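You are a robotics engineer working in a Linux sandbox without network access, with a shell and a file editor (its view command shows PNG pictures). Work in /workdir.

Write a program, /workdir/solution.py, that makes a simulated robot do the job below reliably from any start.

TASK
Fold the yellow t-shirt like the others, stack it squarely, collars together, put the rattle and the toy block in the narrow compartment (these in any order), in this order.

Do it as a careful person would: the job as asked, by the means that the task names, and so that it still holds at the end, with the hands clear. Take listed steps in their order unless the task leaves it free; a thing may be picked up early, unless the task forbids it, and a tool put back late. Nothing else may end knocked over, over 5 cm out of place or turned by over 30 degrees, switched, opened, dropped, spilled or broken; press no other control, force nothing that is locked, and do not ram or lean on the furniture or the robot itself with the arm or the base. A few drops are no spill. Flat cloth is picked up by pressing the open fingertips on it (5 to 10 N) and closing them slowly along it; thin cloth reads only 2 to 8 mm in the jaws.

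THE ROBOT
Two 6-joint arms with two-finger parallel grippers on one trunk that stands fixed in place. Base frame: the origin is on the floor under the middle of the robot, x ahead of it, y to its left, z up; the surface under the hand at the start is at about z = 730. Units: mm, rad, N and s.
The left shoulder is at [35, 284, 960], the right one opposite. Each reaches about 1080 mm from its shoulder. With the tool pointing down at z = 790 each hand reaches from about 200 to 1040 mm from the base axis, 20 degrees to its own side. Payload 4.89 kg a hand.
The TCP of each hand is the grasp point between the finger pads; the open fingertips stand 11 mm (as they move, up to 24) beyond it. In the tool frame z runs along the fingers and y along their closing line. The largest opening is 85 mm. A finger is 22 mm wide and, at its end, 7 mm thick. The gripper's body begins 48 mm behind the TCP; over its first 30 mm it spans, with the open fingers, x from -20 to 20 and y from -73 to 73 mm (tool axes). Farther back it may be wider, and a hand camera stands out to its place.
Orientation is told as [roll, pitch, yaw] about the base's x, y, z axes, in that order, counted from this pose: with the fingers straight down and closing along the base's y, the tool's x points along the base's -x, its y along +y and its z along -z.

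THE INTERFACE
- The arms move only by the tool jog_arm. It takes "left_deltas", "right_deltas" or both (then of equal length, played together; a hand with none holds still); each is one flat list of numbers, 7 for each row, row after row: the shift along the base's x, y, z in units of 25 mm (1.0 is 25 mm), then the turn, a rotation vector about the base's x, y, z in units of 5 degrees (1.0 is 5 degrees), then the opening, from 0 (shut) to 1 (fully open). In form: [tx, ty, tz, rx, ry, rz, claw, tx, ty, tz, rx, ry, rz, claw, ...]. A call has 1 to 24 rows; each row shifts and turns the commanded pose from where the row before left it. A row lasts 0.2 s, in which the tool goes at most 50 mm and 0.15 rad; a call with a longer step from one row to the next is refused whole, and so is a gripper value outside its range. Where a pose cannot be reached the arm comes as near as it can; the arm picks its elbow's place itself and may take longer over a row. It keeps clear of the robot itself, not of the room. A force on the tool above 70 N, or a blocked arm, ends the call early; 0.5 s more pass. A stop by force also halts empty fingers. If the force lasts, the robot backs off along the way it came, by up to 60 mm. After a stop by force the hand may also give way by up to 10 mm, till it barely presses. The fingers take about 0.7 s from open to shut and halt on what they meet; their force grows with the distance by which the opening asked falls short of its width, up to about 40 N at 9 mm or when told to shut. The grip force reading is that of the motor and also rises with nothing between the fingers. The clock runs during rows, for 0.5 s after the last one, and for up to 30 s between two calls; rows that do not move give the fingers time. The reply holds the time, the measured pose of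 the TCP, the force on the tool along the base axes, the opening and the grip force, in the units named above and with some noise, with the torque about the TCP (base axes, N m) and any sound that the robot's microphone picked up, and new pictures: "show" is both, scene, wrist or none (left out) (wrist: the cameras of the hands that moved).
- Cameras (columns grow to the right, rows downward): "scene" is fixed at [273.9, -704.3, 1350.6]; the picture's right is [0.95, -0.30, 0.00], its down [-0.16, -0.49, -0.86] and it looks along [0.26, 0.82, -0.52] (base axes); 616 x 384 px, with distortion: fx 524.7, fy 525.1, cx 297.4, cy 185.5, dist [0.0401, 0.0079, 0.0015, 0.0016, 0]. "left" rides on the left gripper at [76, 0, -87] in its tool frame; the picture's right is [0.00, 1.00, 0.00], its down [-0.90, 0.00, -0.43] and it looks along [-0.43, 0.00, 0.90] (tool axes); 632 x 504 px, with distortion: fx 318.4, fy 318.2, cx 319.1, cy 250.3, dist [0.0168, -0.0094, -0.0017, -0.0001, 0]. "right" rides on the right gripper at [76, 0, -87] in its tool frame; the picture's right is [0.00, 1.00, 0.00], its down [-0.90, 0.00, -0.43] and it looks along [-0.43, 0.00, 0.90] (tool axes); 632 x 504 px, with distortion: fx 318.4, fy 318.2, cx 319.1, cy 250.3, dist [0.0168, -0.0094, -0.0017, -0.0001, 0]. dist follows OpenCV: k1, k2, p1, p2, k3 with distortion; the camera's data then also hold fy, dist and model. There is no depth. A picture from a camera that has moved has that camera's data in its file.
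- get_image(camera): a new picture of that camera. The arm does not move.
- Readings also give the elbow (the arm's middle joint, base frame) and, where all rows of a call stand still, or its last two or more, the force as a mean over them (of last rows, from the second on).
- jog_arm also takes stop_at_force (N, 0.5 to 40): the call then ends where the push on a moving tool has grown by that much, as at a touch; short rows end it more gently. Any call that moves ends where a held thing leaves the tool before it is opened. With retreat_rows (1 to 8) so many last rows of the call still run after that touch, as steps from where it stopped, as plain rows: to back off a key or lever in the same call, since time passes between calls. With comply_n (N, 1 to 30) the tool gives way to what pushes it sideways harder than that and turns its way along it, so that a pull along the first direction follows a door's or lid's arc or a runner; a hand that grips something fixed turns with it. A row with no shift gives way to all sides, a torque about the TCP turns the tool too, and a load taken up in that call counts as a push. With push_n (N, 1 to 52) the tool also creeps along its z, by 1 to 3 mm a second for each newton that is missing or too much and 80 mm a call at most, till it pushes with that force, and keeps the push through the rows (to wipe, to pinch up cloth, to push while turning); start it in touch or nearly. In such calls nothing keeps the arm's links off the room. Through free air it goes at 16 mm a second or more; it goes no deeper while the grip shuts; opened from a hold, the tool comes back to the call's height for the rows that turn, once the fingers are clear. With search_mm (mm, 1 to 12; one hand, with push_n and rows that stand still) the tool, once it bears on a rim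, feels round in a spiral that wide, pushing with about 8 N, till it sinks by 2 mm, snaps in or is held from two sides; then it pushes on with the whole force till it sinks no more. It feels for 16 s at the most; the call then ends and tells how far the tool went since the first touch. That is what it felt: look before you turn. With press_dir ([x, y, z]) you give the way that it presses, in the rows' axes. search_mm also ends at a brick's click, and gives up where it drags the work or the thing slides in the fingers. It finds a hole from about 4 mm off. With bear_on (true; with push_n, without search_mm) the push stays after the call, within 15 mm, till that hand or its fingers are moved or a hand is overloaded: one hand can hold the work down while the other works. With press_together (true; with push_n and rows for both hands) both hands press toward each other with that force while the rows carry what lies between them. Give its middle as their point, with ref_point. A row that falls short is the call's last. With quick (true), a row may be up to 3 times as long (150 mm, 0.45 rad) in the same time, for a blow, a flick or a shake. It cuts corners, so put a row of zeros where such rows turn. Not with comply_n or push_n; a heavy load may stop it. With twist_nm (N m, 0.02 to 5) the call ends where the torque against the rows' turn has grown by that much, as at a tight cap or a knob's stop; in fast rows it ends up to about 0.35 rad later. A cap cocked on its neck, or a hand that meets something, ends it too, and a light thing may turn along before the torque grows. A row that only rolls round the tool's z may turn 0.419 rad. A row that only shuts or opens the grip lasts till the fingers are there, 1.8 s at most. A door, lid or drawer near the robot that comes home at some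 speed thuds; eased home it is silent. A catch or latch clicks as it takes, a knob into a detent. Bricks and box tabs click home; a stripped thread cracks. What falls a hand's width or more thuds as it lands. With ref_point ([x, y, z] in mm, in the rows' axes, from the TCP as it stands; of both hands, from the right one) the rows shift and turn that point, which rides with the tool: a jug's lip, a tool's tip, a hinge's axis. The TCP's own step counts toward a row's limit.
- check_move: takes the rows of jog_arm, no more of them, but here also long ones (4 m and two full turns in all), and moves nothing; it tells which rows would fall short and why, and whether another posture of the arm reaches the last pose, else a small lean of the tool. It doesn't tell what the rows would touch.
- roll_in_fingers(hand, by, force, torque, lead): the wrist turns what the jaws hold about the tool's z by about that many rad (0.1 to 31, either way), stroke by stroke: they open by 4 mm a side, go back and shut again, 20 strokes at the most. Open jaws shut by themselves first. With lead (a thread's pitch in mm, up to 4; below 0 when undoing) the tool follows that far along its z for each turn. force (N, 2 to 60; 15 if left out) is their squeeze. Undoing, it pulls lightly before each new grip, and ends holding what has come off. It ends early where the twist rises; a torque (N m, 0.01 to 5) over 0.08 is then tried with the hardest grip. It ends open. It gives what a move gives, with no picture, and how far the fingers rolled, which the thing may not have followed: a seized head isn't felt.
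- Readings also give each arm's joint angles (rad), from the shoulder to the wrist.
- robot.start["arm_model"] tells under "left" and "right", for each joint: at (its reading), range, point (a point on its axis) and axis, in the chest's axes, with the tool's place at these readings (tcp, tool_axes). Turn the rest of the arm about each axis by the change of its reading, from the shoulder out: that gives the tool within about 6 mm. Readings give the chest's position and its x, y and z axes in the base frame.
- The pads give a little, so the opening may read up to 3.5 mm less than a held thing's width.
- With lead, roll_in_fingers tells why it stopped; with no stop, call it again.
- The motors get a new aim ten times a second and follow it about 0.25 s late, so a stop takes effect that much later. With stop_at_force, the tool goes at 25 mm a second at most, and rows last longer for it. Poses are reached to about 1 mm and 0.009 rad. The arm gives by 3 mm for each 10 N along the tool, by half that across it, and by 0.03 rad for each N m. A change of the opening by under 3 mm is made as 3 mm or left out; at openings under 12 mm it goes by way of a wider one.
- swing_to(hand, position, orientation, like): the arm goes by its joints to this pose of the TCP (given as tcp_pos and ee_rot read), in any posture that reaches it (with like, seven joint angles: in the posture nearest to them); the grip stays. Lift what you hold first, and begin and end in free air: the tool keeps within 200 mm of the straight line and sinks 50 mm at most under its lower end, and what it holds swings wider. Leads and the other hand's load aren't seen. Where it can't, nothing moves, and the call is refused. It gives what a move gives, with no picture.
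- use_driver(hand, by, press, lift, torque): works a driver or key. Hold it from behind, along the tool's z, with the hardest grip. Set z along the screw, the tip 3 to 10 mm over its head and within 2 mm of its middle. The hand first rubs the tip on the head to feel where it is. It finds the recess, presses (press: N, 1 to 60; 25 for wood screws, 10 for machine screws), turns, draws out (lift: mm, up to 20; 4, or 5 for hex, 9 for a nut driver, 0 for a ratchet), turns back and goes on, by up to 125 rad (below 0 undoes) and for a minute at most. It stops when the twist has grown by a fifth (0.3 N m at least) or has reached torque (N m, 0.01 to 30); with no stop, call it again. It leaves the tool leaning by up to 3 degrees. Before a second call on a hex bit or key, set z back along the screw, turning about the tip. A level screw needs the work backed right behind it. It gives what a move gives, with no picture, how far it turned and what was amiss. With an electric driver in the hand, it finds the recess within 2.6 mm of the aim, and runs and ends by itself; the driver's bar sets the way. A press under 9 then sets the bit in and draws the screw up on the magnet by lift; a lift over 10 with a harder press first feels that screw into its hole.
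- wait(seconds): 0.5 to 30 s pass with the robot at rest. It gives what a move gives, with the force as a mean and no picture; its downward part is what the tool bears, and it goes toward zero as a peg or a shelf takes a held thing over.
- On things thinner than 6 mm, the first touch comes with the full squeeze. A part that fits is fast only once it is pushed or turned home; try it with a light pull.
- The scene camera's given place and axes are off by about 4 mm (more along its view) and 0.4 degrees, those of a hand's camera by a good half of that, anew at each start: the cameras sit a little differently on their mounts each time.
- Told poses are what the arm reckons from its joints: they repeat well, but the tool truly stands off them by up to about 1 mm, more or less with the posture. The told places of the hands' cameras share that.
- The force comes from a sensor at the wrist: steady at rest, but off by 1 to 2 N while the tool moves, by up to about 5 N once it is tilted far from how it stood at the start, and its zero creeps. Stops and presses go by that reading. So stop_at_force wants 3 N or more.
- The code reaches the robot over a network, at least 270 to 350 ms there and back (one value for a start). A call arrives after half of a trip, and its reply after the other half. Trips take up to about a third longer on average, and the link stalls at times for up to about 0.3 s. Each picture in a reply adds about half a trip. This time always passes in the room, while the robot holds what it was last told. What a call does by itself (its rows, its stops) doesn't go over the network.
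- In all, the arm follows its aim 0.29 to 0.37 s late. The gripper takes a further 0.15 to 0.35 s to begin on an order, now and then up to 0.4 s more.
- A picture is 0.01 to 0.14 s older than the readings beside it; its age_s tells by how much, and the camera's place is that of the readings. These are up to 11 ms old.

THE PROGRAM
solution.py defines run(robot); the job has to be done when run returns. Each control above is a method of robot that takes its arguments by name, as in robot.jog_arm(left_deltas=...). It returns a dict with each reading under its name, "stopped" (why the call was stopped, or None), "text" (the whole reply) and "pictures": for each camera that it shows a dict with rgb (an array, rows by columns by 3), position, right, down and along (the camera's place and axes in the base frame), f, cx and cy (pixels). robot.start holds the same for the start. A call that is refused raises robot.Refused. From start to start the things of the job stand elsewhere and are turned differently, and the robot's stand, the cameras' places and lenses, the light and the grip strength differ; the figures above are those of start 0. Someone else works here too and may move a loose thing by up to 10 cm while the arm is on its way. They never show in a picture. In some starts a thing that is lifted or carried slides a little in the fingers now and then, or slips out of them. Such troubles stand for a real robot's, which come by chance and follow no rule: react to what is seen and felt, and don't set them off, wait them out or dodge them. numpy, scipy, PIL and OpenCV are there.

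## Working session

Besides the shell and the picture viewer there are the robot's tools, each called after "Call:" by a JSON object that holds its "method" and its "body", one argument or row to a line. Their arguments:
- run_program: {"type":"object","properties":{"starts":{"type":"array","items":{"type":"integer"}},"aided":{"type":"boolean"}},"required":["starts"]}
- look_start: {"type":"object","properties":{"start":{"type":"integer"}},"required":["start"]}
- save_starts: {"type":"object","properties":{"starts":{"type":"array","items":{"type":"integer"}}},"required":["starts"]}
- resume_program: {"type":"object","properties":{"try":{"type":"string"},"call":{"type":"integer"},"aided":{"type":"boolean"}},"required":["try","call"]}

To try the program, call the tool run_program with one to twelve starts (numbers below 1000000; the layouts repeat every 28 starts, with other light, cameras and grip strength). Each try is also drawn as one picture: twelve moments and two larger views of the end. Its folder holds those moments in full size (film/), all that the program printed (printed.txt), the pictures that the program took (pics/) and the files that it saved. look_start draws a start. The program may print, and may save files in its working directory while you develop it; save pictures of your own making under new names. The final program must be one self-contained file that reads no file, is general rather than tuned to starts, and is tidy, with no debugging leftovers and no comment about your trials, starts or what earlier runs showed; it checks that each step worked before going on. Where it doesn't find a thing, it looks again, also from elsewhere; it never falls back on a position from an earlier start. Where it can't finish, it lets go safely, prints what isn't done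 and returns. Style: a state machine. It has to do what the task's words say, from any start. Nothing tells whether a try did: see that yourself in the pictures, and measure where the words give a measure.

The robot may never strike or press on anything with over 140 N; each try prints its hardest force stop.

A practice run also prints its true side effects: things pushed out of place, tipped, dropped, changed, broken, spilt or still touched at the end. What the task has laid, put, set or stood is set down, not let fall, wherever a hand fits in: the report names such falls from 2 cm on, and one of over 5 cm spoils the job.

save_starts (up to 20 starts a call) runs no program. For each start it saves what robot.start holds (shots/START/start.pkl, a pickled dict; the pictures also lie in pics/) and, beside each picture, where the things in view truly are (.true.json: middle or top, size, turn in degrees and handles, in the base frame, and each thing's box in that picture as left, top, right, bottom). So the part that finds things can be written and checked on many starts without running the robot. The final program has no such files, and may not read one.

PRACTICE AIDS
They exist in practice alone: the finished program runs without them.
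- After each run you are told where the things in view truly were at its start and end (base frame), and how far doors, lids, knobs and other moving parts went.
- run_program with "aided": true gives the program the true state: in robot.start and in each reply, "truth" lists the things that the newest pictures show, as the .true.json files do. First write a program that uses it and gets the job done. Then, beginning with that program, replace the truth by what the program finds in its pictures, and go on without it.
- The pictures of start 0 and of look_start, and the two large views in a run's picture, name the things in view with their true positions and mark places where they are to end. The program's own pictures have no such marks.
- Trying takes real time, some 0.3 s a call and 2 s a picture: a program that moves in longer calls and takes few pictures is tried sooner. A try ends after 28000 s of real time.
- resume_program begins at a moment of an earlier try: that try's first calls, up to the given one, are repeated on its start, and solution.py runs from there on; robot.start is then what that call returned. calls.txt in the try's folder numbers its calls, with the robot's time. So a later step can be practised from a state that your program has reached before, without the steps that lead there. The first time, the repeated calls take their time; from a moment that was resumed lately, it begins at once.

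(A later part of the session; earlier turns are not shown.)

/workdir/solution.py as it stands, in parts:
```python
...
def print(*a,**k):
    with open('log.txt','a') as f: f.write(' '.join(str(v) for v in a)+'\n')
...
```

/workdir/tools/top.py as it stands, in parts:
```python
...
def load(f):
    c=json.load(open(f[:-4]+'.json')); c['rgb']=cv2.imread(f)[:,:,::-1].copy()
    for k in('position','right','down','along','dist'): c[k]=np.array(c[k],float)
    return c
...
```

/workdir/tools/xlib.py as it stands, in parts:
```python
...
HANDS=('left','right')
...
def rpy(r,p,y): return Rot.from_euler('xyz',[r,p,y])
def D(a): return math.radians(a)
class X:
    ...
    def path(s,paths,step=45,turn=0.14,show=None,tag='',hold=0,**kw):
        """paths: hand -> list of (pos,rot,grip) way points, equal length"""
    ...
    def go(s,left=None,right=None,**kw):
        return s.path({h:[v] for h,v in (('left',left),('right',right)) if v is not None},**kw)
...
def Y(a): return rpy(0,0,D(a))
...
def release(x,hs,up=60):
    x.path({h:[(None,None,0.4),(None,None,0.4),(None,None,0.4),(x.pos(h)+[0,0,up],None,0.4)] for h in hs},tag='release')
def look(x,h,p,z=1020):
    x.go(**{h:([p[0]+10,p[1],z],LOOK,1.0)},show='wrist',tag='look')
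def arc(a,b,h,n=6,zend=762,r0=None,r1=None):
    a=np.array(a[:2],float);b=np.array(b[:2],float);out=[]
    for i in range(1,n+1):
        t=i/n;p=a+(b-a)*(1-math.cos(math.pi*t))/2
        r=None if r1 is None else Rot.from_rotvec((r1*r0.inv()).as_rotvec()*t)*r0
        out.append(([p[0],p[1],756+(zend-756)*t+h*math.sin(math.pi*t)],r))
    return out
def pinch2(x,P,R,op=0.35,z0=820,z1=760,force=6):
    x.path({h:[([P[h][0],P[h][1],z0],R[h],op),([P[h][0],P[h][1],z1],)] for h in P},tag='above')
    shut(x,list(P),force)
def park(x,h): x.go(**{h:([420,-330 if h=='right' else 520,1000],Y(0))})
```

```bash
cd /workdir; ls; ls runs | tail -20; cat tools/xlib.py; cat tools/top.py; cat tools/g.py; cat tools/mk.sh tools/lg.sh; ls runs/011_start2 runs/011_start2/pics
```

```text
__pycache__
pics
runs
shots
solution.py
start0
tmp
tools
006_start114
006_start142
006_start170
006_start198
006_start2
006_start226
006_start254
006_start282
006_start30
006_start310
006_start58
006_start86
007_start1
008_start2
008_start30
008_start58
008_start86
009_start2
010_start2
011_start2
import math, time, pickle, os
import numpy as np, cv2
from scipy.spatial.transform import Rotation as Rot
HANDS=('left','right')
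R0=np.diag([-1.,1.,-1.])
_LOG=[]
def print(*a,**k):
    with open('log.txt','a') as f: f.write(' '.join(str(v) for v in a)+'\n')
def rpy(r,p,y): return Rot.from_euler('xyz',[r,p,y])
def D(a): return math.radians(a)
class X:
    def __init__(s,robot):
        s.r=robot; s.last=robot.start; s.n=0
        s.grip={h:(1.0 if robot.start[h+'_gripper_width']>80 else (0.0 if robot.start[h+'_gripper_width']<15 else robot.start[h+'_gripper_width']/85)) for h in HANDS}
    def pos(s,h): return np.array(s.last[h+'_tcp_pos'],float)
    def rot(s,h): return rpy(*s.last[h+'_ee_rot'])
    def log(s,tag=''):
        l=s.last
        print(tag,'t=%.1f'%l['clock'],*['%s p%s r%s F%s w%.1f g%.1f'%(h[0],l[h+'_tcp_pos'],l[h+'_ee_rot'],l[h+'_contact_force'],l[h+'_gripper_width'],l[h+'_gripper_force']) for h in HANDS],l['stopped'] or '',[(k,v) for k,v in l.items() if ' hand ' in k or 'short' in k],'[%.0fs]'%(time.time()-T0),flush=True)
        for t in l.get('truth',[]) or []:
            if t['name']=='baby t-shirt' and l.get('pictures'): print('    ',{k:v for k,v in t.items() if k not in('name','box')})
    def path(s,paths,step=45,turn=0.14,show=None,tag='',hold=0,**kw):
        """paths: hand -> list of (pos,rot,grip) way points, equal length"""
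        hs=list(paths); cur={h:(s.pos(h),s.rot(h)) for h in hs}; rows={h:[] for h in hs}
        for k in range(len(paths[hs[0]])):
            n=1; seg={}
            for h in hs:
                p,r,g=(list(paths[h][k])+[None,None])[:3]
                p=cur[h][0] if p is None else np.array(p,float); r=cur[h][1] if r is None else r
                if g is not None: s.grip[h]=g
                dp=p-cur[h][0]; dr=(r*cur[h][1].inv()).as_rotvec()
                seg[h]=(dp,dr); cur[h]=(p,r)
                n=max(n,math.ceil(np.linalg.norm(dp)/step),math.ceil(np.linalg.norm(dr)/turn))
            for h in hs:
                rows[h]+=[list(seg[h][0]/n/25)+list(seg[h][1]/n/D(5))+[s.grip[h]]]*n
        for h in hs: rows[h]+=[[0]*6+[s.grip[h]]]*hold
        N=len(rows[hs[0]])
        for i in range(0,N,24):
            a={h+'_deltas':[float(v) for r in rows[h][i:i+24] for v in r] for h in hs}
            if show and i+24>=N: a['show']=show
            s.last=s.r.jog_arm(**a,**kw)
            if s.last['stopped']: break
        s.log(tag); 
        if show: s.keep(tag)
        return s.last
    def go(s,left=None,right=None,**kw):
        return s.path({h:[v] for h,v in (('left',left),('right',right)) if v is not None},**kw)
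    def rows(s,tag='',**kw):
        s.last=s.r.jog_arm(**kw); s.log(tag)
        if kw.get('show'): s.keep(tag)
        return s.last
    def keep(s,tag):
        pass
    def pic(s,c,tag=''):
        r=s.r.get_image(camera=c); 
        if 'left_tcp_pos' in r: s.last=r
        s.log('pic '+c+' '+tag)
        return r['pictures'][c]
T0=time.time()

def flat(rows): return [float(v) for q in rows for v in q]
def shut(x,hs,force=6,steps=(0.5,0),show=None):
    a={}
    for h in hs:
        op=x.grip[h]
        a[h+'_deltas']=flat([[0]*6+[op]]*2+[[0]*6+[op*k] for k in steps]); x.grip[h]=0
    x.rows(**a,push_n=force,tag='close',**({'show':show} if show else {}))
def pinch(x,h,p,r,op=0.35,z0=800,force=6,z1=760,show=None,steps=(0.5,0)):
    x.path({h:[([p[0],p[1],z0],r,op),([p[0],p[1],z1],r,op)]},tag='above')
    shut(x,[h],force,steps,show)
def shirt(x):
    return [t for t in x.last['truth'] if t['name']=='baby t-shirt'][0]
def Y(a): return rpy(0,0,D(a))
LOOK=rpy(0,D(22),0)
def unit(v): v=np.array(v,float); return v/np.linalg.norm(v)
def own(x,i,inw=16):
    t=shirt(x); p=np.array(t['own_corners'][i][:2]); return p+unit(np.array(t['centre'][:2])-p)*inw
def release(x,hs,up=60):
    x.path({h:[(None,None,0.4),(None,None,0.4),(None,None,0.4),(x.pos(h)+[0,0,up],None,0.4)] for h in hs},tag='release')
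def look(x,h,p,z=1020):
    x.go(**{h:([p[0]+10,p[1],z],LOOK,1.0)},show='wrist',tag='look')
def arc(a,b,h,n=6,zend=762,r0=None,r1=None):
    a=np.array(a[:2],float);b=np.array(b[:2],float);out=[]
    for i in range(1,n+1):
        t=i/n;p=a+(b-a)*(1-math.cos(math.pi*t))/2
        r=None if r1 is None else Rot.from_rotvec((r1*r0.inv()).as_rotvec()*t)*r0
        out.append(([p[0],p[1],756+(zend-756)*t+h*math.sin(math.pi*t)],r))
    return out
def pinch2(x,P,R,op=0.35,z0=820,z1=760,force=6):
    x.path({h:[([P[h][0],P[h][1],z0],R[h],op),([P[h][0],P[h][1],z1],)] for h in P},tag='above')
    shut(x,list(P),force)
def park(x,h): x.go(**{h:([420,-330 if h=='right' else 520,1000],Y(0))})
#!/usr/bin/env python3
# top.py out z x0 x1 y0 y1 scale pics...   top view: up = +x, left = +y
import sys,cv2,numpy as np,json,os
def load(f):
    c=json.load(open(f[:-4]+'.json')); c['rgb']=cv2.imread(f)[:,:,::-1].copy()
    for k in('position','right','down','along','dist'): c[k]=np.array(c[k],float)
    return c
def proj(c,P):
    d=P-c['position']; z=d@c['along']; z=np.where(z>1,z,np.nan)
    x=d@c['right']/z;y=d@c['down']/z
    k1,k2,p1,p2,k3=c['dist'];r=x*x+y*y; r=np.where(r<3,r,np.nan)
    s=1+r*(k1+r*(k2+r*k3))
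    return np.stack([c['cx']+c['f']*(x*s+2*p1*x*y+p2*(r+2*x*x)),c['cy']+c['fy']*(y*s+p1*(r+2*y*y)+2*p2*x*y)],-1)
def top(c,z,x0,x1,y0,y1,s,grid=True):
    xs=np.arange(x1,x0,-1/s);ys=np.arange(y1,y0,-1/s)
    Y,Xx=np.meshgrid(ys,xs);uv=np.nan_to_num(proj(c,np.stack([Xx,Y,Xx*0+z],-1)),nan=-9).astype(np.float32)
    im=cv2.remap(c['rgb'],uv[...,0],uv[...,1],cv2.INTER_CUBIC)[:,:,::-1].copy()
    if grid:
        for x in range(int(np.ceil(x0/50))*50,int(x1)+1,50):
            for y in range(int(np.ceil(y0/50))*50,int(y1)+1,50):
                cv2.drawMarker(im,(int((y1-y)*s),int((x1-x)*s)),(0,0,255),cv2.MARKER_CROSS,5)
            cv2.putText(im,str(x),(0,int((x1-x)*s)+4),0,0.35,(255,255,255),1)
        for y in range(int(np.ceil(y0/50))*50,int(y1)+1,50):
            cv2.putText(im,str(y),(int((y1-y)*s)-10,im.shape[0]-4),0,0.35,(255,255,255),1)
    return im
if __name__=='__main__':
    a=sys.argv; v=[float(t) for t in a[2:8]]
    ims=[top(load(f),*v) for f in a[8:]]
    cols=max(1,min(len(ims),1700//ims[0].shape[1]))
    while len(ims)%cols: ims.append(ims[0]*0)
    cv2.imwrite(a[1],np.vstack([np.hstack(ims[i:i+cols]) for i in range(0,len(ims),cols)]))
#!/usr/bin/env python3
# grid: g.py out cols scale files...
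import sys,cv2,numpy as np,os
out,cols,sc=sys.argv[1],int(sys.argv[2]),float(sys.argv[3])
ims=[]
for f in sys.argv[4:]:
    im=cv2.imread(f)
    if im is None: continue
    im=cv2.resize(im,None,fx=sc,fy=sc,interpolation=cv2.INTER_AREA if sc<1 else cv2.INTER_CUBIC)
    t=os.path.basename(f)[:-4]
    if f.startswith('runs/') and len({a.split('/')[1] for a in sys.argv[4:]})>1: t=f.split('/')[1]+' '+t
    cv2.putText(im,t,(3,14),0,0.45,(0,0,0),3);cv2.putText(im,t,(3,14),0,0.45,(255,255,255),1)
    ims.append(im)
H=max(i.shape[0] for i in ims);W=max(i.shape[1] for i in ims)
ims=[cv2.copyMakeBorder(i,0,H-i.shape[0],0,W-i.shape[1],0) for i in ims]
cols=min(cols,len(ims))
while len(ims)%cols: ims.append(ims[0]*0)
cv2.imwrite(out,np.vstack([np.hstack(ims[i:i+cols]) for i in range(0,len(ims),cols)]))
#!/bin/bash
# usage: mk.sh < body   -> solution.py = xlib + body
cat /workdir/tools/xlib.py - > /workdir/solution.py
python3 -m py_compile /workdir/solution.py
#!/bin/bash
grep -v "'centre'" /workdir/runs/$1/log.txt | sed 's/ r\[[^]]*\]//g; s/ \[\] / /; s/ F\[[^,]*,[^,]*,/ Fz[/g' | cut -c1-${2:-170}
runs/011_start2:
calls.txt
film
film.png
log.txt
pics
printed.txt
solution.py

runs/011_start2/pics:
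020_right.json
020_right.png
028_scene.json
028_scene.png
035_left.json
035_left.png
```

```bash
cd /workdir; diff <(cat tools/xlib.py) solution.py | head -120
```

```text
92a93,105
> def run(robot):
>     x=X(robot)
>     F=288; yc=100
>     release(x,['left'])
>     P={'left':[478,208],'right':[360,68]}
>     x.go(left=([520,260,850],Y(-158)),right=([380,20,900],Y(78)))
>     pinch2(x,P,{'left':Y(-158),'right':Y(78)})
>     x.path({'left':[([478,208,820],),([500,190,950],Y(-135)),([F+360,yc+90,1110],Y(-114))],'right':[([365,68,820],),([450,20,950],Y(96)),([F+360,yc-90,1110],Y(115))]},hold=3,show='scene')
>     x.path({'left':[([F+360,yc+90,1080],),([F+110,yc+90,800],),([F+45,yc+90,762],)],'right':[([F+360,yc-90,1080],),([F+110,yc-90,800],),([F+45,yc-90,762],)]},step=35)
>     release(x,HANDS)
>     x.go(left=([400,300,950],Y(-60)),right=([400,-200,950],Y(60)))
>     park(x,'right')
>     look(x,'left',[480,yc],1060)
```

```bash
cd /workdir; python3 tools/top.py tmp/a.png 733 270 680 -130 350 2 runs/011_start2/pics/035_left.png; python3 tools/g.py tmp/b.png 2 1 runs/011_start2/pics/028_scene.png runs/011_start2/pics/035_left.png
```

```text
(no output)
```

View /workdir/tmp/a.png

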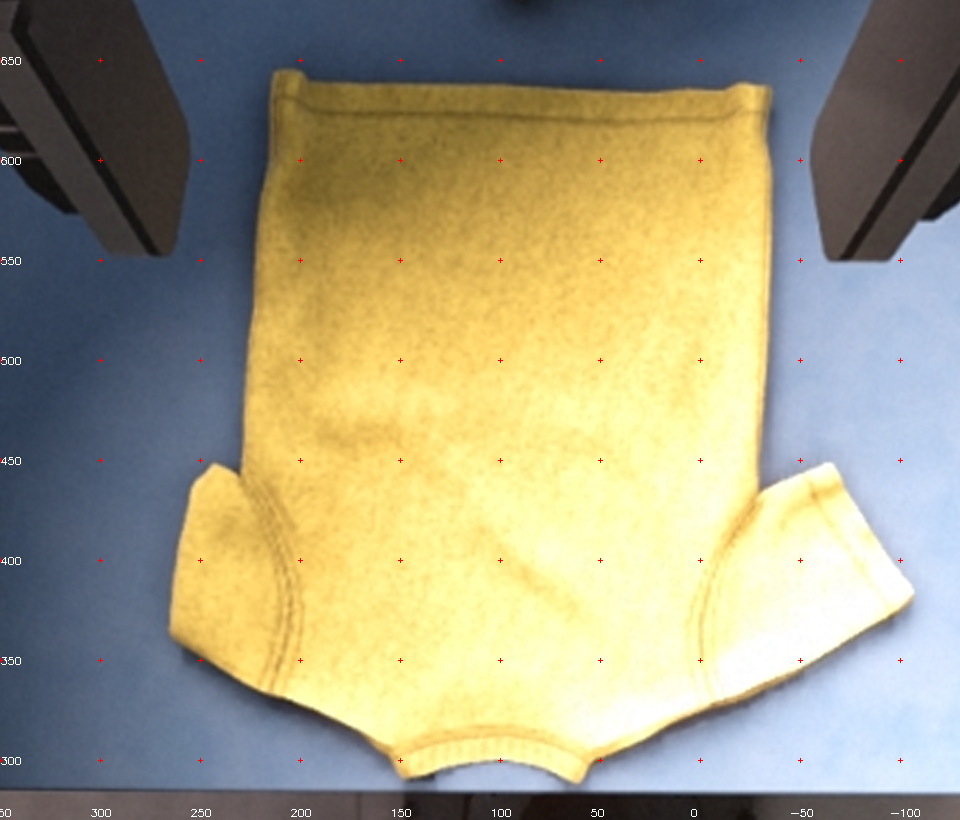

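View /workdir/tmp/b.png

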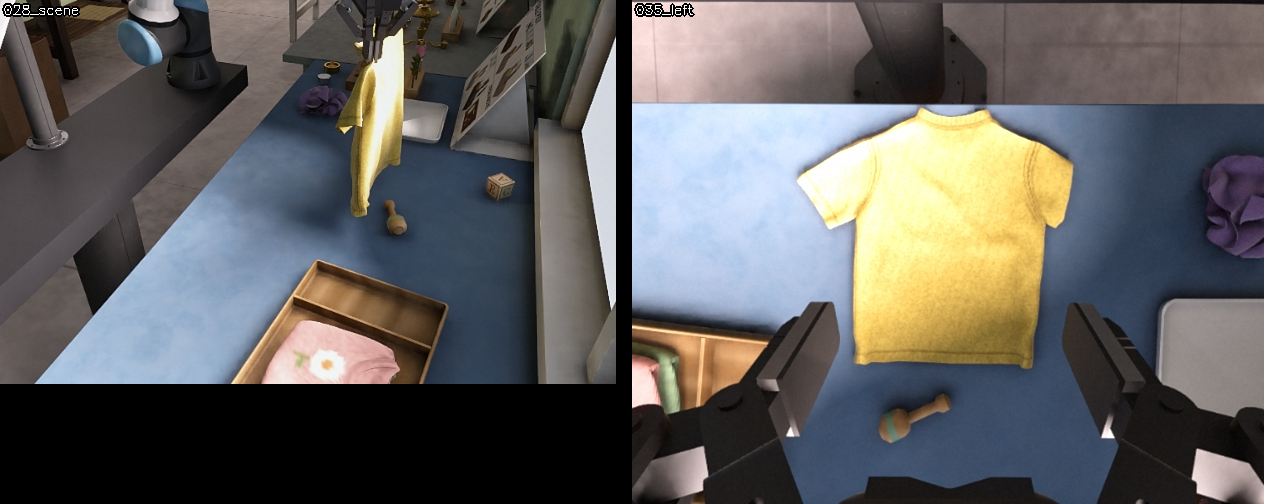

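```bash
cd /workdir; tail -8 runs/011_start2/calls.txt | cut -c1-150; tail -3 runs/011_start2/log.txt | cut -c1-900; cat runs/010_start2/solution.py | tail -32; python3 - <<'E'
import json
for t in json.load(open('shots/2/pics/000_scene.true.json')):
    print(t) if isinstance(t,dict) else print(t)
E
```

```text
15 60.2 s jog_arm
16 67.8 s jog_arm
17 71.8 s jog_arm
18 76.0 s jog_arm
19 78.7 s jog_arm
20 81.1 s jog_arm
21 83.8 s jog_arm
22 86.4 s jog_arm
 t=83.8 l p[400.1, 299.2, 950.2] r[-0.002, 0.0, -1.046] F[-0.1, -0.2, 0.2] w34.1 g0.0 r p[420.6, -330.3, 1000.1] r[0.002, 0.003, -0.004] F[-0.3, 0.0, -0.7] w34.3 g0.1  [] [261s]
look t=86.4 l p[489.2, 100.3, 1060.4] r[0.005, 0.382, -0.002] F[-1.1, 0.4, 0.7] w84.8 g0.1 r p[420.7, -330.3, 1000.1] r[0.0, 0.003, -0.002] F[0.0, -0.1, -0.8] w34.3 g0.0  [] [263s]
     {'centre': [461.0, 98.0, 734.0], 'corners': [[633.0, -31.0, 736.0], [641.0, 214.0, 739.0], [365.0, 262.0, 738.0], [384.0, -101.0, 736.0]], 'top_z': 750.0, 'own_corners': [[640.0, 207.0, 747.0], [635.0, -29.0, 744.0], [378.0, -94.0, 736.0], [376.0, 225.0, 731.0]], 'lies_open': 0.93, 'neck': [303.0, 106.0, 732.0]}
def look(x,h,p,z=1020):
    x.go(**{h:([p[0]+10,p[1],z],LOOK,1.0)},show='wrist',tag='look')
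def arc(a,b,h,n=6,zend=762,r0=None,r1=None):
    a=np.array(a[:2],float);b=np.array(b[:2],float);out=[]
    for i in range(1,n+1):
        t=i/n;p=a+(b-a)*(1-math.cos(math.pi*t))/2
        r=None if r1 is None else Rot.from_rotvec((r1*r0.inv()).as_rotvec()*t)*r0
        out.append(([p[0],p[1],756+(zend-756)*t+h*math.sin(math.pi*t)],r))
    return out
def pinch2(x,P,R,op=0.35,z0=820,z1=760,force=6):
    x.path({h:[([P[h][0],P[h][1],z0],R[h],op),([P[h][0],P[h][1],z1],)] for h in P},tag='above')
    shut(x,list(P),force)
def park(x,h): x.go(**{h:([420,-330 if h=='right' else 520,1000],Y(0))})
def run(robot):
    x=X(robot)
    yc=108
    x.go(left=([640,300,900],Y(0)))
    x.go(right=([390,150,900],Y(0)))
    P={'left':[622,226],'right':[398,268]}
    pinch2(x,P,{'left':Y(0),'right':Y(0)})
    x.path({'left':arc(P['left'],[622,128],45,zend=766),'right':arc(P['right'],[398,97],80,zend=768)},show='wrist')
    release(x,HANDS)
    park(x,'right')
    look(x,'left',[480,yc],1060)
    x.go(left=([390,150,900],Y(0)))
    x.go(right=([640,-100,900],Y(0)))
    P={'right':[625,-10],'left':[400,-42]}
    pinch2(x,P,{'left':Y(0),'right':Y(0)})
    x.path({'right':arc(P['right'],[625,88],45,zend=768),'left':arc(P['left'],[400,110],75,zend=774)},show='wrist')
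    release(x,HANDS)
    park(x,'right')
    look(x,'left',[480,yc],1060)
time_s
things
```

```bash
cd /workdir; python3 - <<'E'
import json
for t in json.load(open('shots/2/pics/000_scene.true.json'))['things']:
    print(t)
E
cat runs/011_start2/printed.txt | cut -c1-300 | tail -30
```

```text
{'name': 'baby t-shirt', 'centre': [414.0, -217.0, 753.0], 'corners': [[469.0, -313.0, 738.0], [475.0, -155.0, 732.0], [354.0, -149.0, 738.0], [312.0, -254.0, 733.0]], 'top_z': 800.0, 'own_corners': [[456.0, -157.0, 765.0], [474.0, -307.0, 732.0], [320.0, -242.0, 731.0], [437.0, -139.0, 757.0]], 'lies_open': 0.25, 'neck': [452.0, -146.0, 732.0], 'box': [139, 238, 246, 325]}
{'name': 'rattle', 'centre': [708.0, 54.0, 748.0], 'size': [36.0, 101.0, 37.0], 'yaw': 21.0, 'tilt': 9, 'foot_top_z': [725.0, 770.0], 'box': [384, 200, 407, 235]}
{'name': 'narrow compartment', 'top': [714.0, -190.0, 735.0], 'size': [88.0, 226.0], 'yaw': -97.0}
{'name': 'toy block', 'centre': [902.0, 224.0, 750.0], 'size': [40.0, 40.0, 40.0], 'yaw': 135.0, 'tilt': 0, 'foot_top_z': [730.0, 770.0], 'box': [485, 173, 515, 201]}
{'name': 'folded baby t-shirt', 'centre': [696.0, -350.0, 765.0], 'size': [163.0, 178.0, 20.0], 'yaw': -96.0, 'tilt': 0, 'foot_top_z': [755.0, 775.0], 'box': [259, 320, 400, 386]}
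{'name': 'folded baby t-shirt', 'centre': [693.0, -352.0, 745.0], 'size': [163.0, 178.0, 20.0], 'yaw': -99.0, 'tilt': 0, 'foot_top_z': [733.0, 757.0], 'box': [258, 373, 396, 386]}
{'name': 'gift tray', 'centre': [700.0, -299.0, 743.0], 'size': [320.0, 240.0, 26.0], 'yaw': -97.0, 'tilt': 0, 'foot_top_z': [730.0, 756.0], 'box': [229, 259, 449, 387]}
{'name': 'square plate', 'centre': [650.0, 490.0, 738.0], 'size': [210.0, 210.0, 16.0], 'yaw': -90.0, 'tilt': 0, 'foot_top_z': [730.0, 746.0], 'box': [358, 95, 448, 144]}
{'name': 'napkin', 'centre': [413.0, 498.0, 748.0], 'corners': [[399.0, 425.0, 760.0], [476.0, 453.0, 769.0], [396.0, 587.0, 731.0], [356.0, 562.0, 744.0]], 'top_z': 787.0, 'own_corners': [[438.0, 519.0, 731.0], [476.0, 453.0, 769.0], [411.0, 461.0, 781.0], [396.0, 587.0, 731.0]], 'lies_open': 0.15, 'box': [298, 85, 349, 116]}
{'name': 'boxwood sprig', 'centre': [643.0, 641.0, 798.0], 'size': [31.0, 31.0, 124.0], 'yaw': -90.0, 'tilt': 1, 'foot_top_z': [736.0, 860.0], 'box': [410, 53, 420, 88]}
```

```bash
cd /workdir; tools/mk.sh <<'E'
def run(robot):
    x=X(robot)
    yc=99
    x.go(left=([400,100,900],Y(0)))
    x.go(right=([630,-100,900],Y(0)))
    P={'right':[618,-19],'left':[405,-72]}
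    pinch2(x,P,{'left':Y(0),'right':Y(0)})
    x.path({'right':arc(P['right'],[618,46],40,zend=766),'left':arc(P['left'],[405,88],75,zend=768)},show='wrist')
    release(x,HANDS)
    park(x,'right')
    look(x,'left',[480,yc],1060)
    x.go(left=([640,300,900],Y(0)))
    x.go(right=([390,150,900],Y(0)))
    P={'left':[622,198],'right':[392,246]}
    pinch2(x,P,{'left':Y(0),'right':Y(0)})
    x.path({'left':arc(P['left'],[622,133],40,zend=766),'right':arc(P['right'],[392,131],65,zend=772)},show='wrist')
    release(x,HANDS)
    park(x,'right')
    look(x,'left',[480,yc],1060)
E
```

```text
(no output)
```

Call:
{"method": "resume_program", "body": {
  "try": "runs/011_start2",
  "call": 22,
  "aided": true
}}

```text
start 2: the program ran to its end; ended at 134 s after 16 calls; force stops 0; side effects: none; picture: runs/012_start2/film.png
truly, at the start (base frame, mm): baby t-shirt middle [414.0, -217.0, 753.0], its own corners (two of the hem, then the upper outer ends) [[456.0, -157.0, 765.0], [474.0, -307.0, 732.0], [320.0, -242.0, 731.0], [437.0, -139.0, 757.0]], the middle of its top edge [452.0, -146.0, 732.0], 25% lying open; rattle middle [708.0, 54.0, 748.0], turned 21.0 degrees; narrow compartment top [714.0, -190.0, 735.0], turned -97.0 degrees; toy block middle [902.0, 224.0, 750.0], turned 135.0 degrees; folded baby t-shirt middle [696.0, -350.0, 765.0], turned -96.0 degrees; folded baby t-shirt middle [693.0, -352.0, 745.0], turned -99.0 degrees; gift tray middle [700.0, -299.0, 743.0], turned -97.0 degrees; square plate middle [650.0, 490.0, 738.0], turned -90.0 degrees; napkin middle [413.0, 498.0, 748.0], its own corners [[438.0, 519.0, 731.0], [476.0, 453.0, 769.0], [411.0, 461.0, 781.0], [396.0, 587.0, 731.0]], 15% lying open; boxwood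 sprig middle [643.0, 641.0, 798.0], turned -90.0 degrees
truly, at the end (base frame, mm): baby t-shirt middle [467.0, 100.0, 738.0], its own corners (two of the hem, then the upper outer ends) [[641.0, 128.0, 754.0], [638.0, 74.0, 745.0], [394.0, 71.0, 741.0], [373.0, 144.0, 747.0]], the middle of its top edge [310.0, 109.0, 732.0], 55% lying open; rattle middle [708.0, 54.0, 748.0], turned 21.0 degrees; narrow compartment top [714.0, -190.0, 735.0], turned -97.0 degrees; toy block middle [902.0, 224.0, 750.0], turned 135.0 degrees; folded baby t-shirt middle [696.0, -350.0, 765.0], turned -96.0 degrees; folded baby t-shirt middle [693.0, -352.0, 745.0], turned -99.0 degrees; gift tray middle [700.0, -299.0, 743.0], turned -97.0 degrees
```

```bash
cd /workdir; ls runs/012_start2/pics/*.png; tools/lg.sh 012_start2 150 | tail -18; P=$(ls runs/012_start2/pics/*_left.png); echo $P; python3 tools/top.py tmp/a.png 738 270 680 -60 290 2 $(echo $P | cut -d' ' -f2,4)
```

```text
runs/012_start2/pics/037_left.png
runs/012_start2/pics/044_left.png
runs/012_start2/pics/044_right.png
runs/012_start2/pics/049_left.png
runs/012_start2/pics/056_left.png
runs/012_start2/pics/056_right.png
runs/012_start2/pics/060_left.png
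 t=88.6 l p[401.3, 99.5, 900.8] Fz[ 0.3] w84.8 g0.1 r p[420.6, -330.1, 1000.0] Fz[ -0.8] w34.3 g0.0  [81s]
 t=91.2 l p[400.9, 100.3, 900.6] Fz[ 0.5] w84.8 g0.1 r p[630.0, -99.7, 900.6] Fz[ -0.1] w34.3 g0.1  [82s]
above t=93.6 l p[405.1, -73.0, 759.4] Fz[ 0.3] w29.9 g0.1 r p[618.2, -19.4, 759.7] Fz[ 0.1] w29.9 g0.1  [84s]
close t=96.9 l p[405.6, -73.0, 755.9] Fz[ 6.1] w2.1 g34.4 r p[618.0, -18.2, 756.5] Fz[ 6.4] w2.9 g33.6  [96s]
 t=99.1 l p[404.3, 88.3, 766.0] Fz[ 0.0] w2.1 g33.6 r p[617.6, 45.1, 764.0] Fz[ 0.7] w2.9 g33.2  [104s]
release t=102.1 l p[403.8, 88.5, 825.4] Fz[ -0.2] w34.1 g0.0 r p[617.6, 45.1, 823.4] Fz[ -0.7] w33.5 g0.0  [113s]
 t=105.3 l p[404.0, 88.2, 825.7] Fz[ 0.1] w34.1 g0.0 r p[419.7, -329.9, 1000.9] Fz[ -0.2] w33.5 g0.1  [116s]
look t=107.5 l p[489.7, 99.3, 1059.4] Fz[ -0.1] w85.3 g0.0 r p[419.7, -329.8, 1000.9] Fz[ -0.6] w33.5 g0.1  [118s]
 t=110.2 l p[640.2, 299.5, 899.8] Fz[ 0.6] w85.3 g0.0 r p[419.7, -329.7, 1000.9] Fz[ -0.5] w33.5 g0.1  [119s]
 t=113.4 l p[640.4, 299.9, 899.8] Fz[ 0.2] w85.3 g0.1 r p[389.7, 149.4, 899.1] Fz[ -0.2] w33.5 g0.1  [121s]
above t=115.4 l p[622.4, 198.2, 760.0] Fz[ 0.2] w29.9 g0.0 r p[392.4, 246.0, 760.7] Fz[ 0.5] w29.9 g0.1  [123s]
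close t=123.2 l p[622.7, 197.6, 755.5] Fz[ 5.1] w2.3 g34.5 r p[392.7, 246.2, 758.5] Fz[ 6.2] w4.7 g5.7  [155s]
 t=125.5 l p[621.8, 133.2, 764.2] Fz[ 0.0] w2.3 g34.0 r p[392.1, 130.8, 770.0] Fz[ 0.5] w4.4 g4.5  [166s]
release t=128.4 l p[621.8, 133.0, 823.0] Fz[ -0.3] w34.3 g0.2 r p[391.4, 130.9, 829.1] Fz[ -0.6] w34.3 g0.0  [175s]
 t=131.7 l p[621.9, 133.0, 822.9] Fz[ -0.5] w34.3 g0.1 r p[419.9, -329.6, 999.7] Fz[ -0.2] w34.3 g0.1  [176s]
look t=134.2 l p[490.0, 99.0, 1060.6] Fz[ 0.2] w85.3 g0.0 r p[420.1, -329.7, 999.9] Fz[ -0.4] w34.3 g0.1  [178s]
runs/012_start2/pics/037_left.png runs/012_start2/pics/044_left.png runs/012_start2/pics/049_left.png runs/012_start2/pics/056_left.png runs/012_start2/pics/060_left.png
```

View /workdir/tmp/a.png

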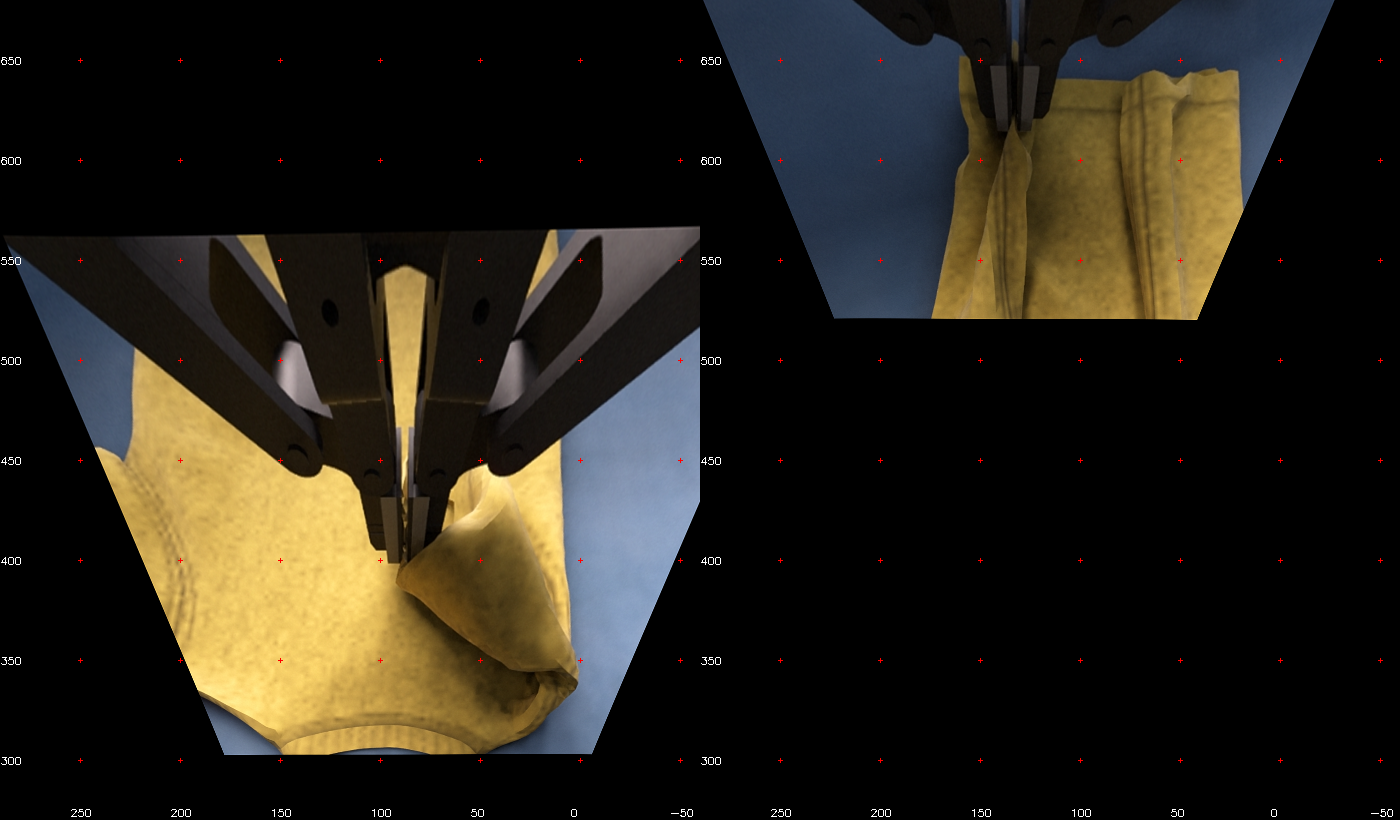

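```bash
cd /workdir; python3 tools/top.py tmp/a.png 738 270 680 -40 290 2 runs/012_start2/pics/0{49,60}_left.png
```

```text
(no output)
```

View /workdir/tmp/a.png

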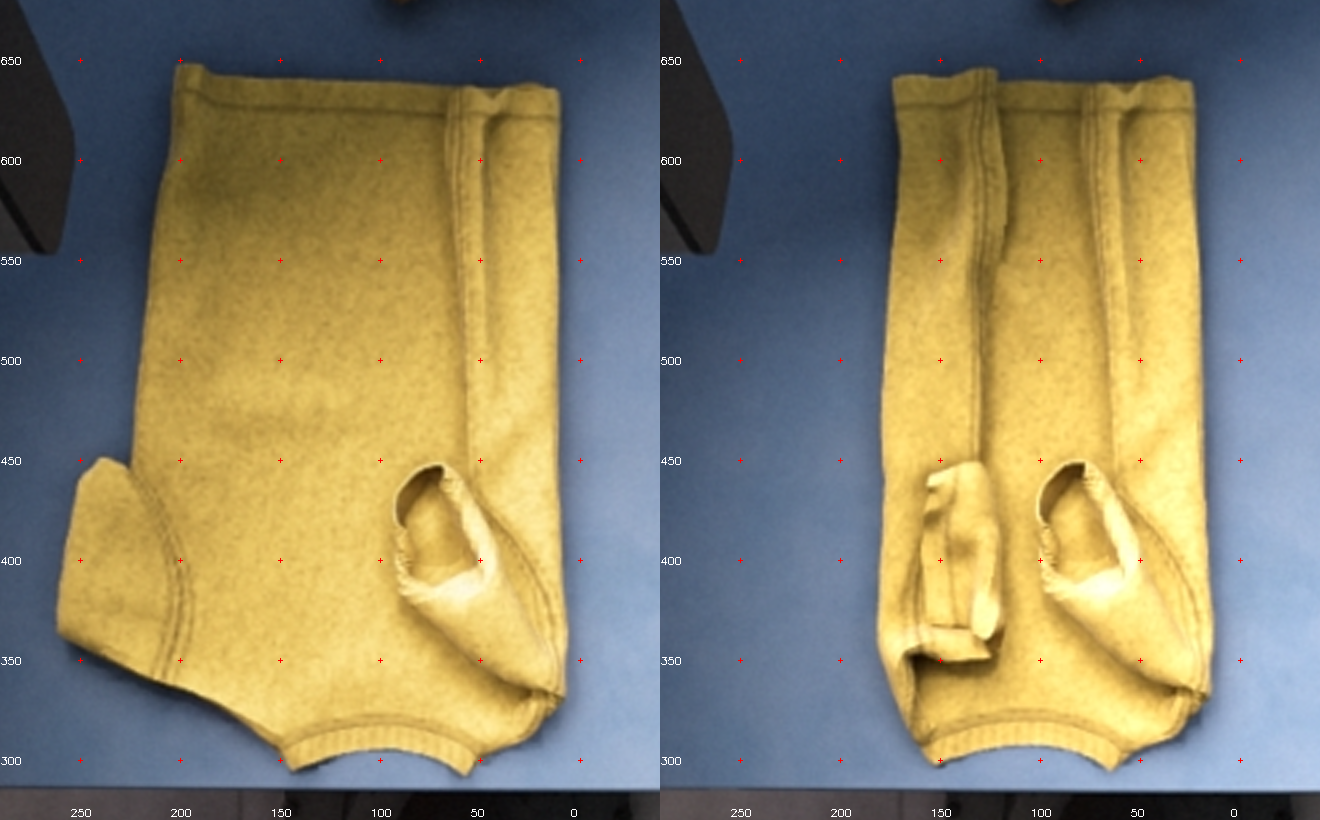

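```bash
cd /workdir; tail -2 runs/012_start2/calls.txt; cat >> tools/xlib.py <<'E'
def lean(yaw,a): return rpy(D(a),0,0)*Y(yaw)
E
tools/mk.sh <<'E'
def run(robot):
    x=X(robot)
    yc=99
    R={'left':lean(-90,-10),'right':lean(90,10)}
    x.go(left=([630,200,900],R['left']),right=([630,-50,900],R['right']))
    P={'left':[632,156],'right':[630,41]}
    pinch2(x,P,R)
    x.path({'left':arc(P['left'],[325,158],125,n=8,zend=775),'right':arc(P['right'],[325,41],125,n=8,zend=775)},show='scene')
    release(x,HANDS)
    x.go(left=([400,300,950],Y(-60)),right=([400,-200,950],Y(60)))
    park(x,'right')
    look(x,'left',[400,yc],1000)
E
```

```text
37 131.7 s jog_arm
38 134.2 s jog_arm
```

Call:
{"method": "resume_program", "body": {
  "try": "runs/012_start2",
  "call": 16,
  "aided": true
}}

```text
start 2: the program ran to its end; ended at 91 s after 8 calls; force stops 0; side effects: none; picture: runs/013_start2/film.png
truly, at the start (base frame, mm): baby t-shirt middle [414.0, -217.0, 753.0], its own corners (two of the hem, then the upper outer ends) [[456.0, -157.0, 765.0], [474.0, -307.0, 732.0], [320.0, -242.0, 731.0], [437.0, -139.0, 757.0]], the middle of its top edge [452.0, -146.0, 732.0], 25% lying open; rattle middle [708.0, 54.0, 748.0], turned 21.0 degrees; narrow compartment top [714.0, -190.0, 735.0], turned -97.0 degrees; toy block middle [902.0, 224.0, 750.0], turned 135.0 degrees; folded baby t-shirt middle [696.0, -350.0, 765.0], turned -96.0 degrees; folded baby t-shirt middle [693.0, -352.0, 745.0], turned -99.0 degrees; gift tray middle [700.0, -299.0, 743.0], turned -97.0 degrees; square plate middle [650.0, 490.0, 738.0], turned -90.0 degrees; napkin middle [413.0, 498.0, 748.0], its own corners [[438.0, 519.0, 731.0], [476.0,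 453.0, 769.0], [411.0, 461.0, 781.0], [396.0, 587.0, 731.0]], 15% lying open; boxwood sprig middle [643.0, 641.0, 798.0], turned -90.0 degrees
truly, at the end (base frame, mm): baby t-shirt middle [384.0, 29.0, 749.0], its own corners (two of the hem, then the upper outer ends) [[411.0, 105.0, 732.0], [442.0, -77.0, 744.0], [449.0, -47.0, 757.0], [431.0, 96.0, 750.0]], the middle of its top edge [410.0, 14.0, 755.0], 31% lying open; rattle middle [708.0, 54.0, 748.0], turned 21.0 degrees; narrow compartment top [714.0, -190.0, 735.0], turned -97.0 degrees; toy block middle [902.0, 224.0, 750.0], turned 135.0 degrees; folded baby t-shirt middle [696.0, -350.0, 765.0], turned -96.0 degrees; folded baby t-shirt middle [693.0, -352.0, 745.0], turned -99.0 degrees; gift tray middle [700.0, -299.0, 743.0], turned -97.0 degrees
```

Call:
{"method": "resume_program", "body": {
  "try": "runs/012_start2",
  "call": 38,
  "aided": true
}}

```text
start 2: the program ran to its end; ended at 163 s after 8 calls; force stops 0; side effects: none; picture: runs/014_start2/film.png
truly, at the start (base frame, mm): baby t-shirt middle [414.0, -217.0, 753.0], its own corners (two of the hem, then the upper outer ends) [[456.0, -157.0, 765.0], [474.0, -307.0, 732.0], [320.0, -242.0, 731.0], [437.0, -139.0, 757.0]], the middle of its top edge [452.0, -146.0, 732.0], 25% lying open; rattle middle [708.0, 54.0, 748.0], turned 21.0 degrees; narrow compartment top [714.0, -190.0, 735.0], turned -97.0 degrees; toy block middle [902.0, 224.0, 750.0], turned 135.0 degrees; folded baby t-shirt middle [696.0, -350.0, 765.0], turned -96.0 degrees; folded baby t-shirt middle [693.0, -352.0, 745.0], turned -99.0 degrees; gift tray middle [700.0, -299.0, 743.0], turned -97.0 degrees; square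 plate middle [650.0, 490.0, 738.0], turned -90.0 degrees; napkin middle [413.0, 498.0, 748.0], its own corners [[438.0, 519.0, 731.0], [476.0, 453.0, 769.0], [411.0, 461.0, 781.0], [396.0, 587.0, 731.0]], 15% lying open; boxwood sprig middle [643.0, 641.0, 798.0], turned -90.0 degrees
truly, at the end (base frame, mm): baby t-shirt middle [397.0, 101.0, 744.0], its own corners (two of the hem, then the upper outer ends) [[301.0, 130.0, 732.0], [300.0, 68.0, 732.0], [405.0, 73.0, 737.0], [378.0, 142.0, 745.0]], the middle of its top edge [321.0, 105.0, 732.0], 28% lying open; rattle middle [708.0, 54.0, 748.0], turned 21.0 degrees; narrow compartment top [714.0, -190.0, 735.0], turned -97.0 degrees; toy block middle [902.0, 224.0, 750.0], turned 135.0 degrees; folded baby t-shirt middle [696.0, -350.0, 765.0], turned -96.0 degrees; folded baby t-shirt middle [693.0, -352.0, 745.0], turned -99.0 degrees; gift tray middle [700.0, -299.0, 743.0], turned -97.0 degrees
```

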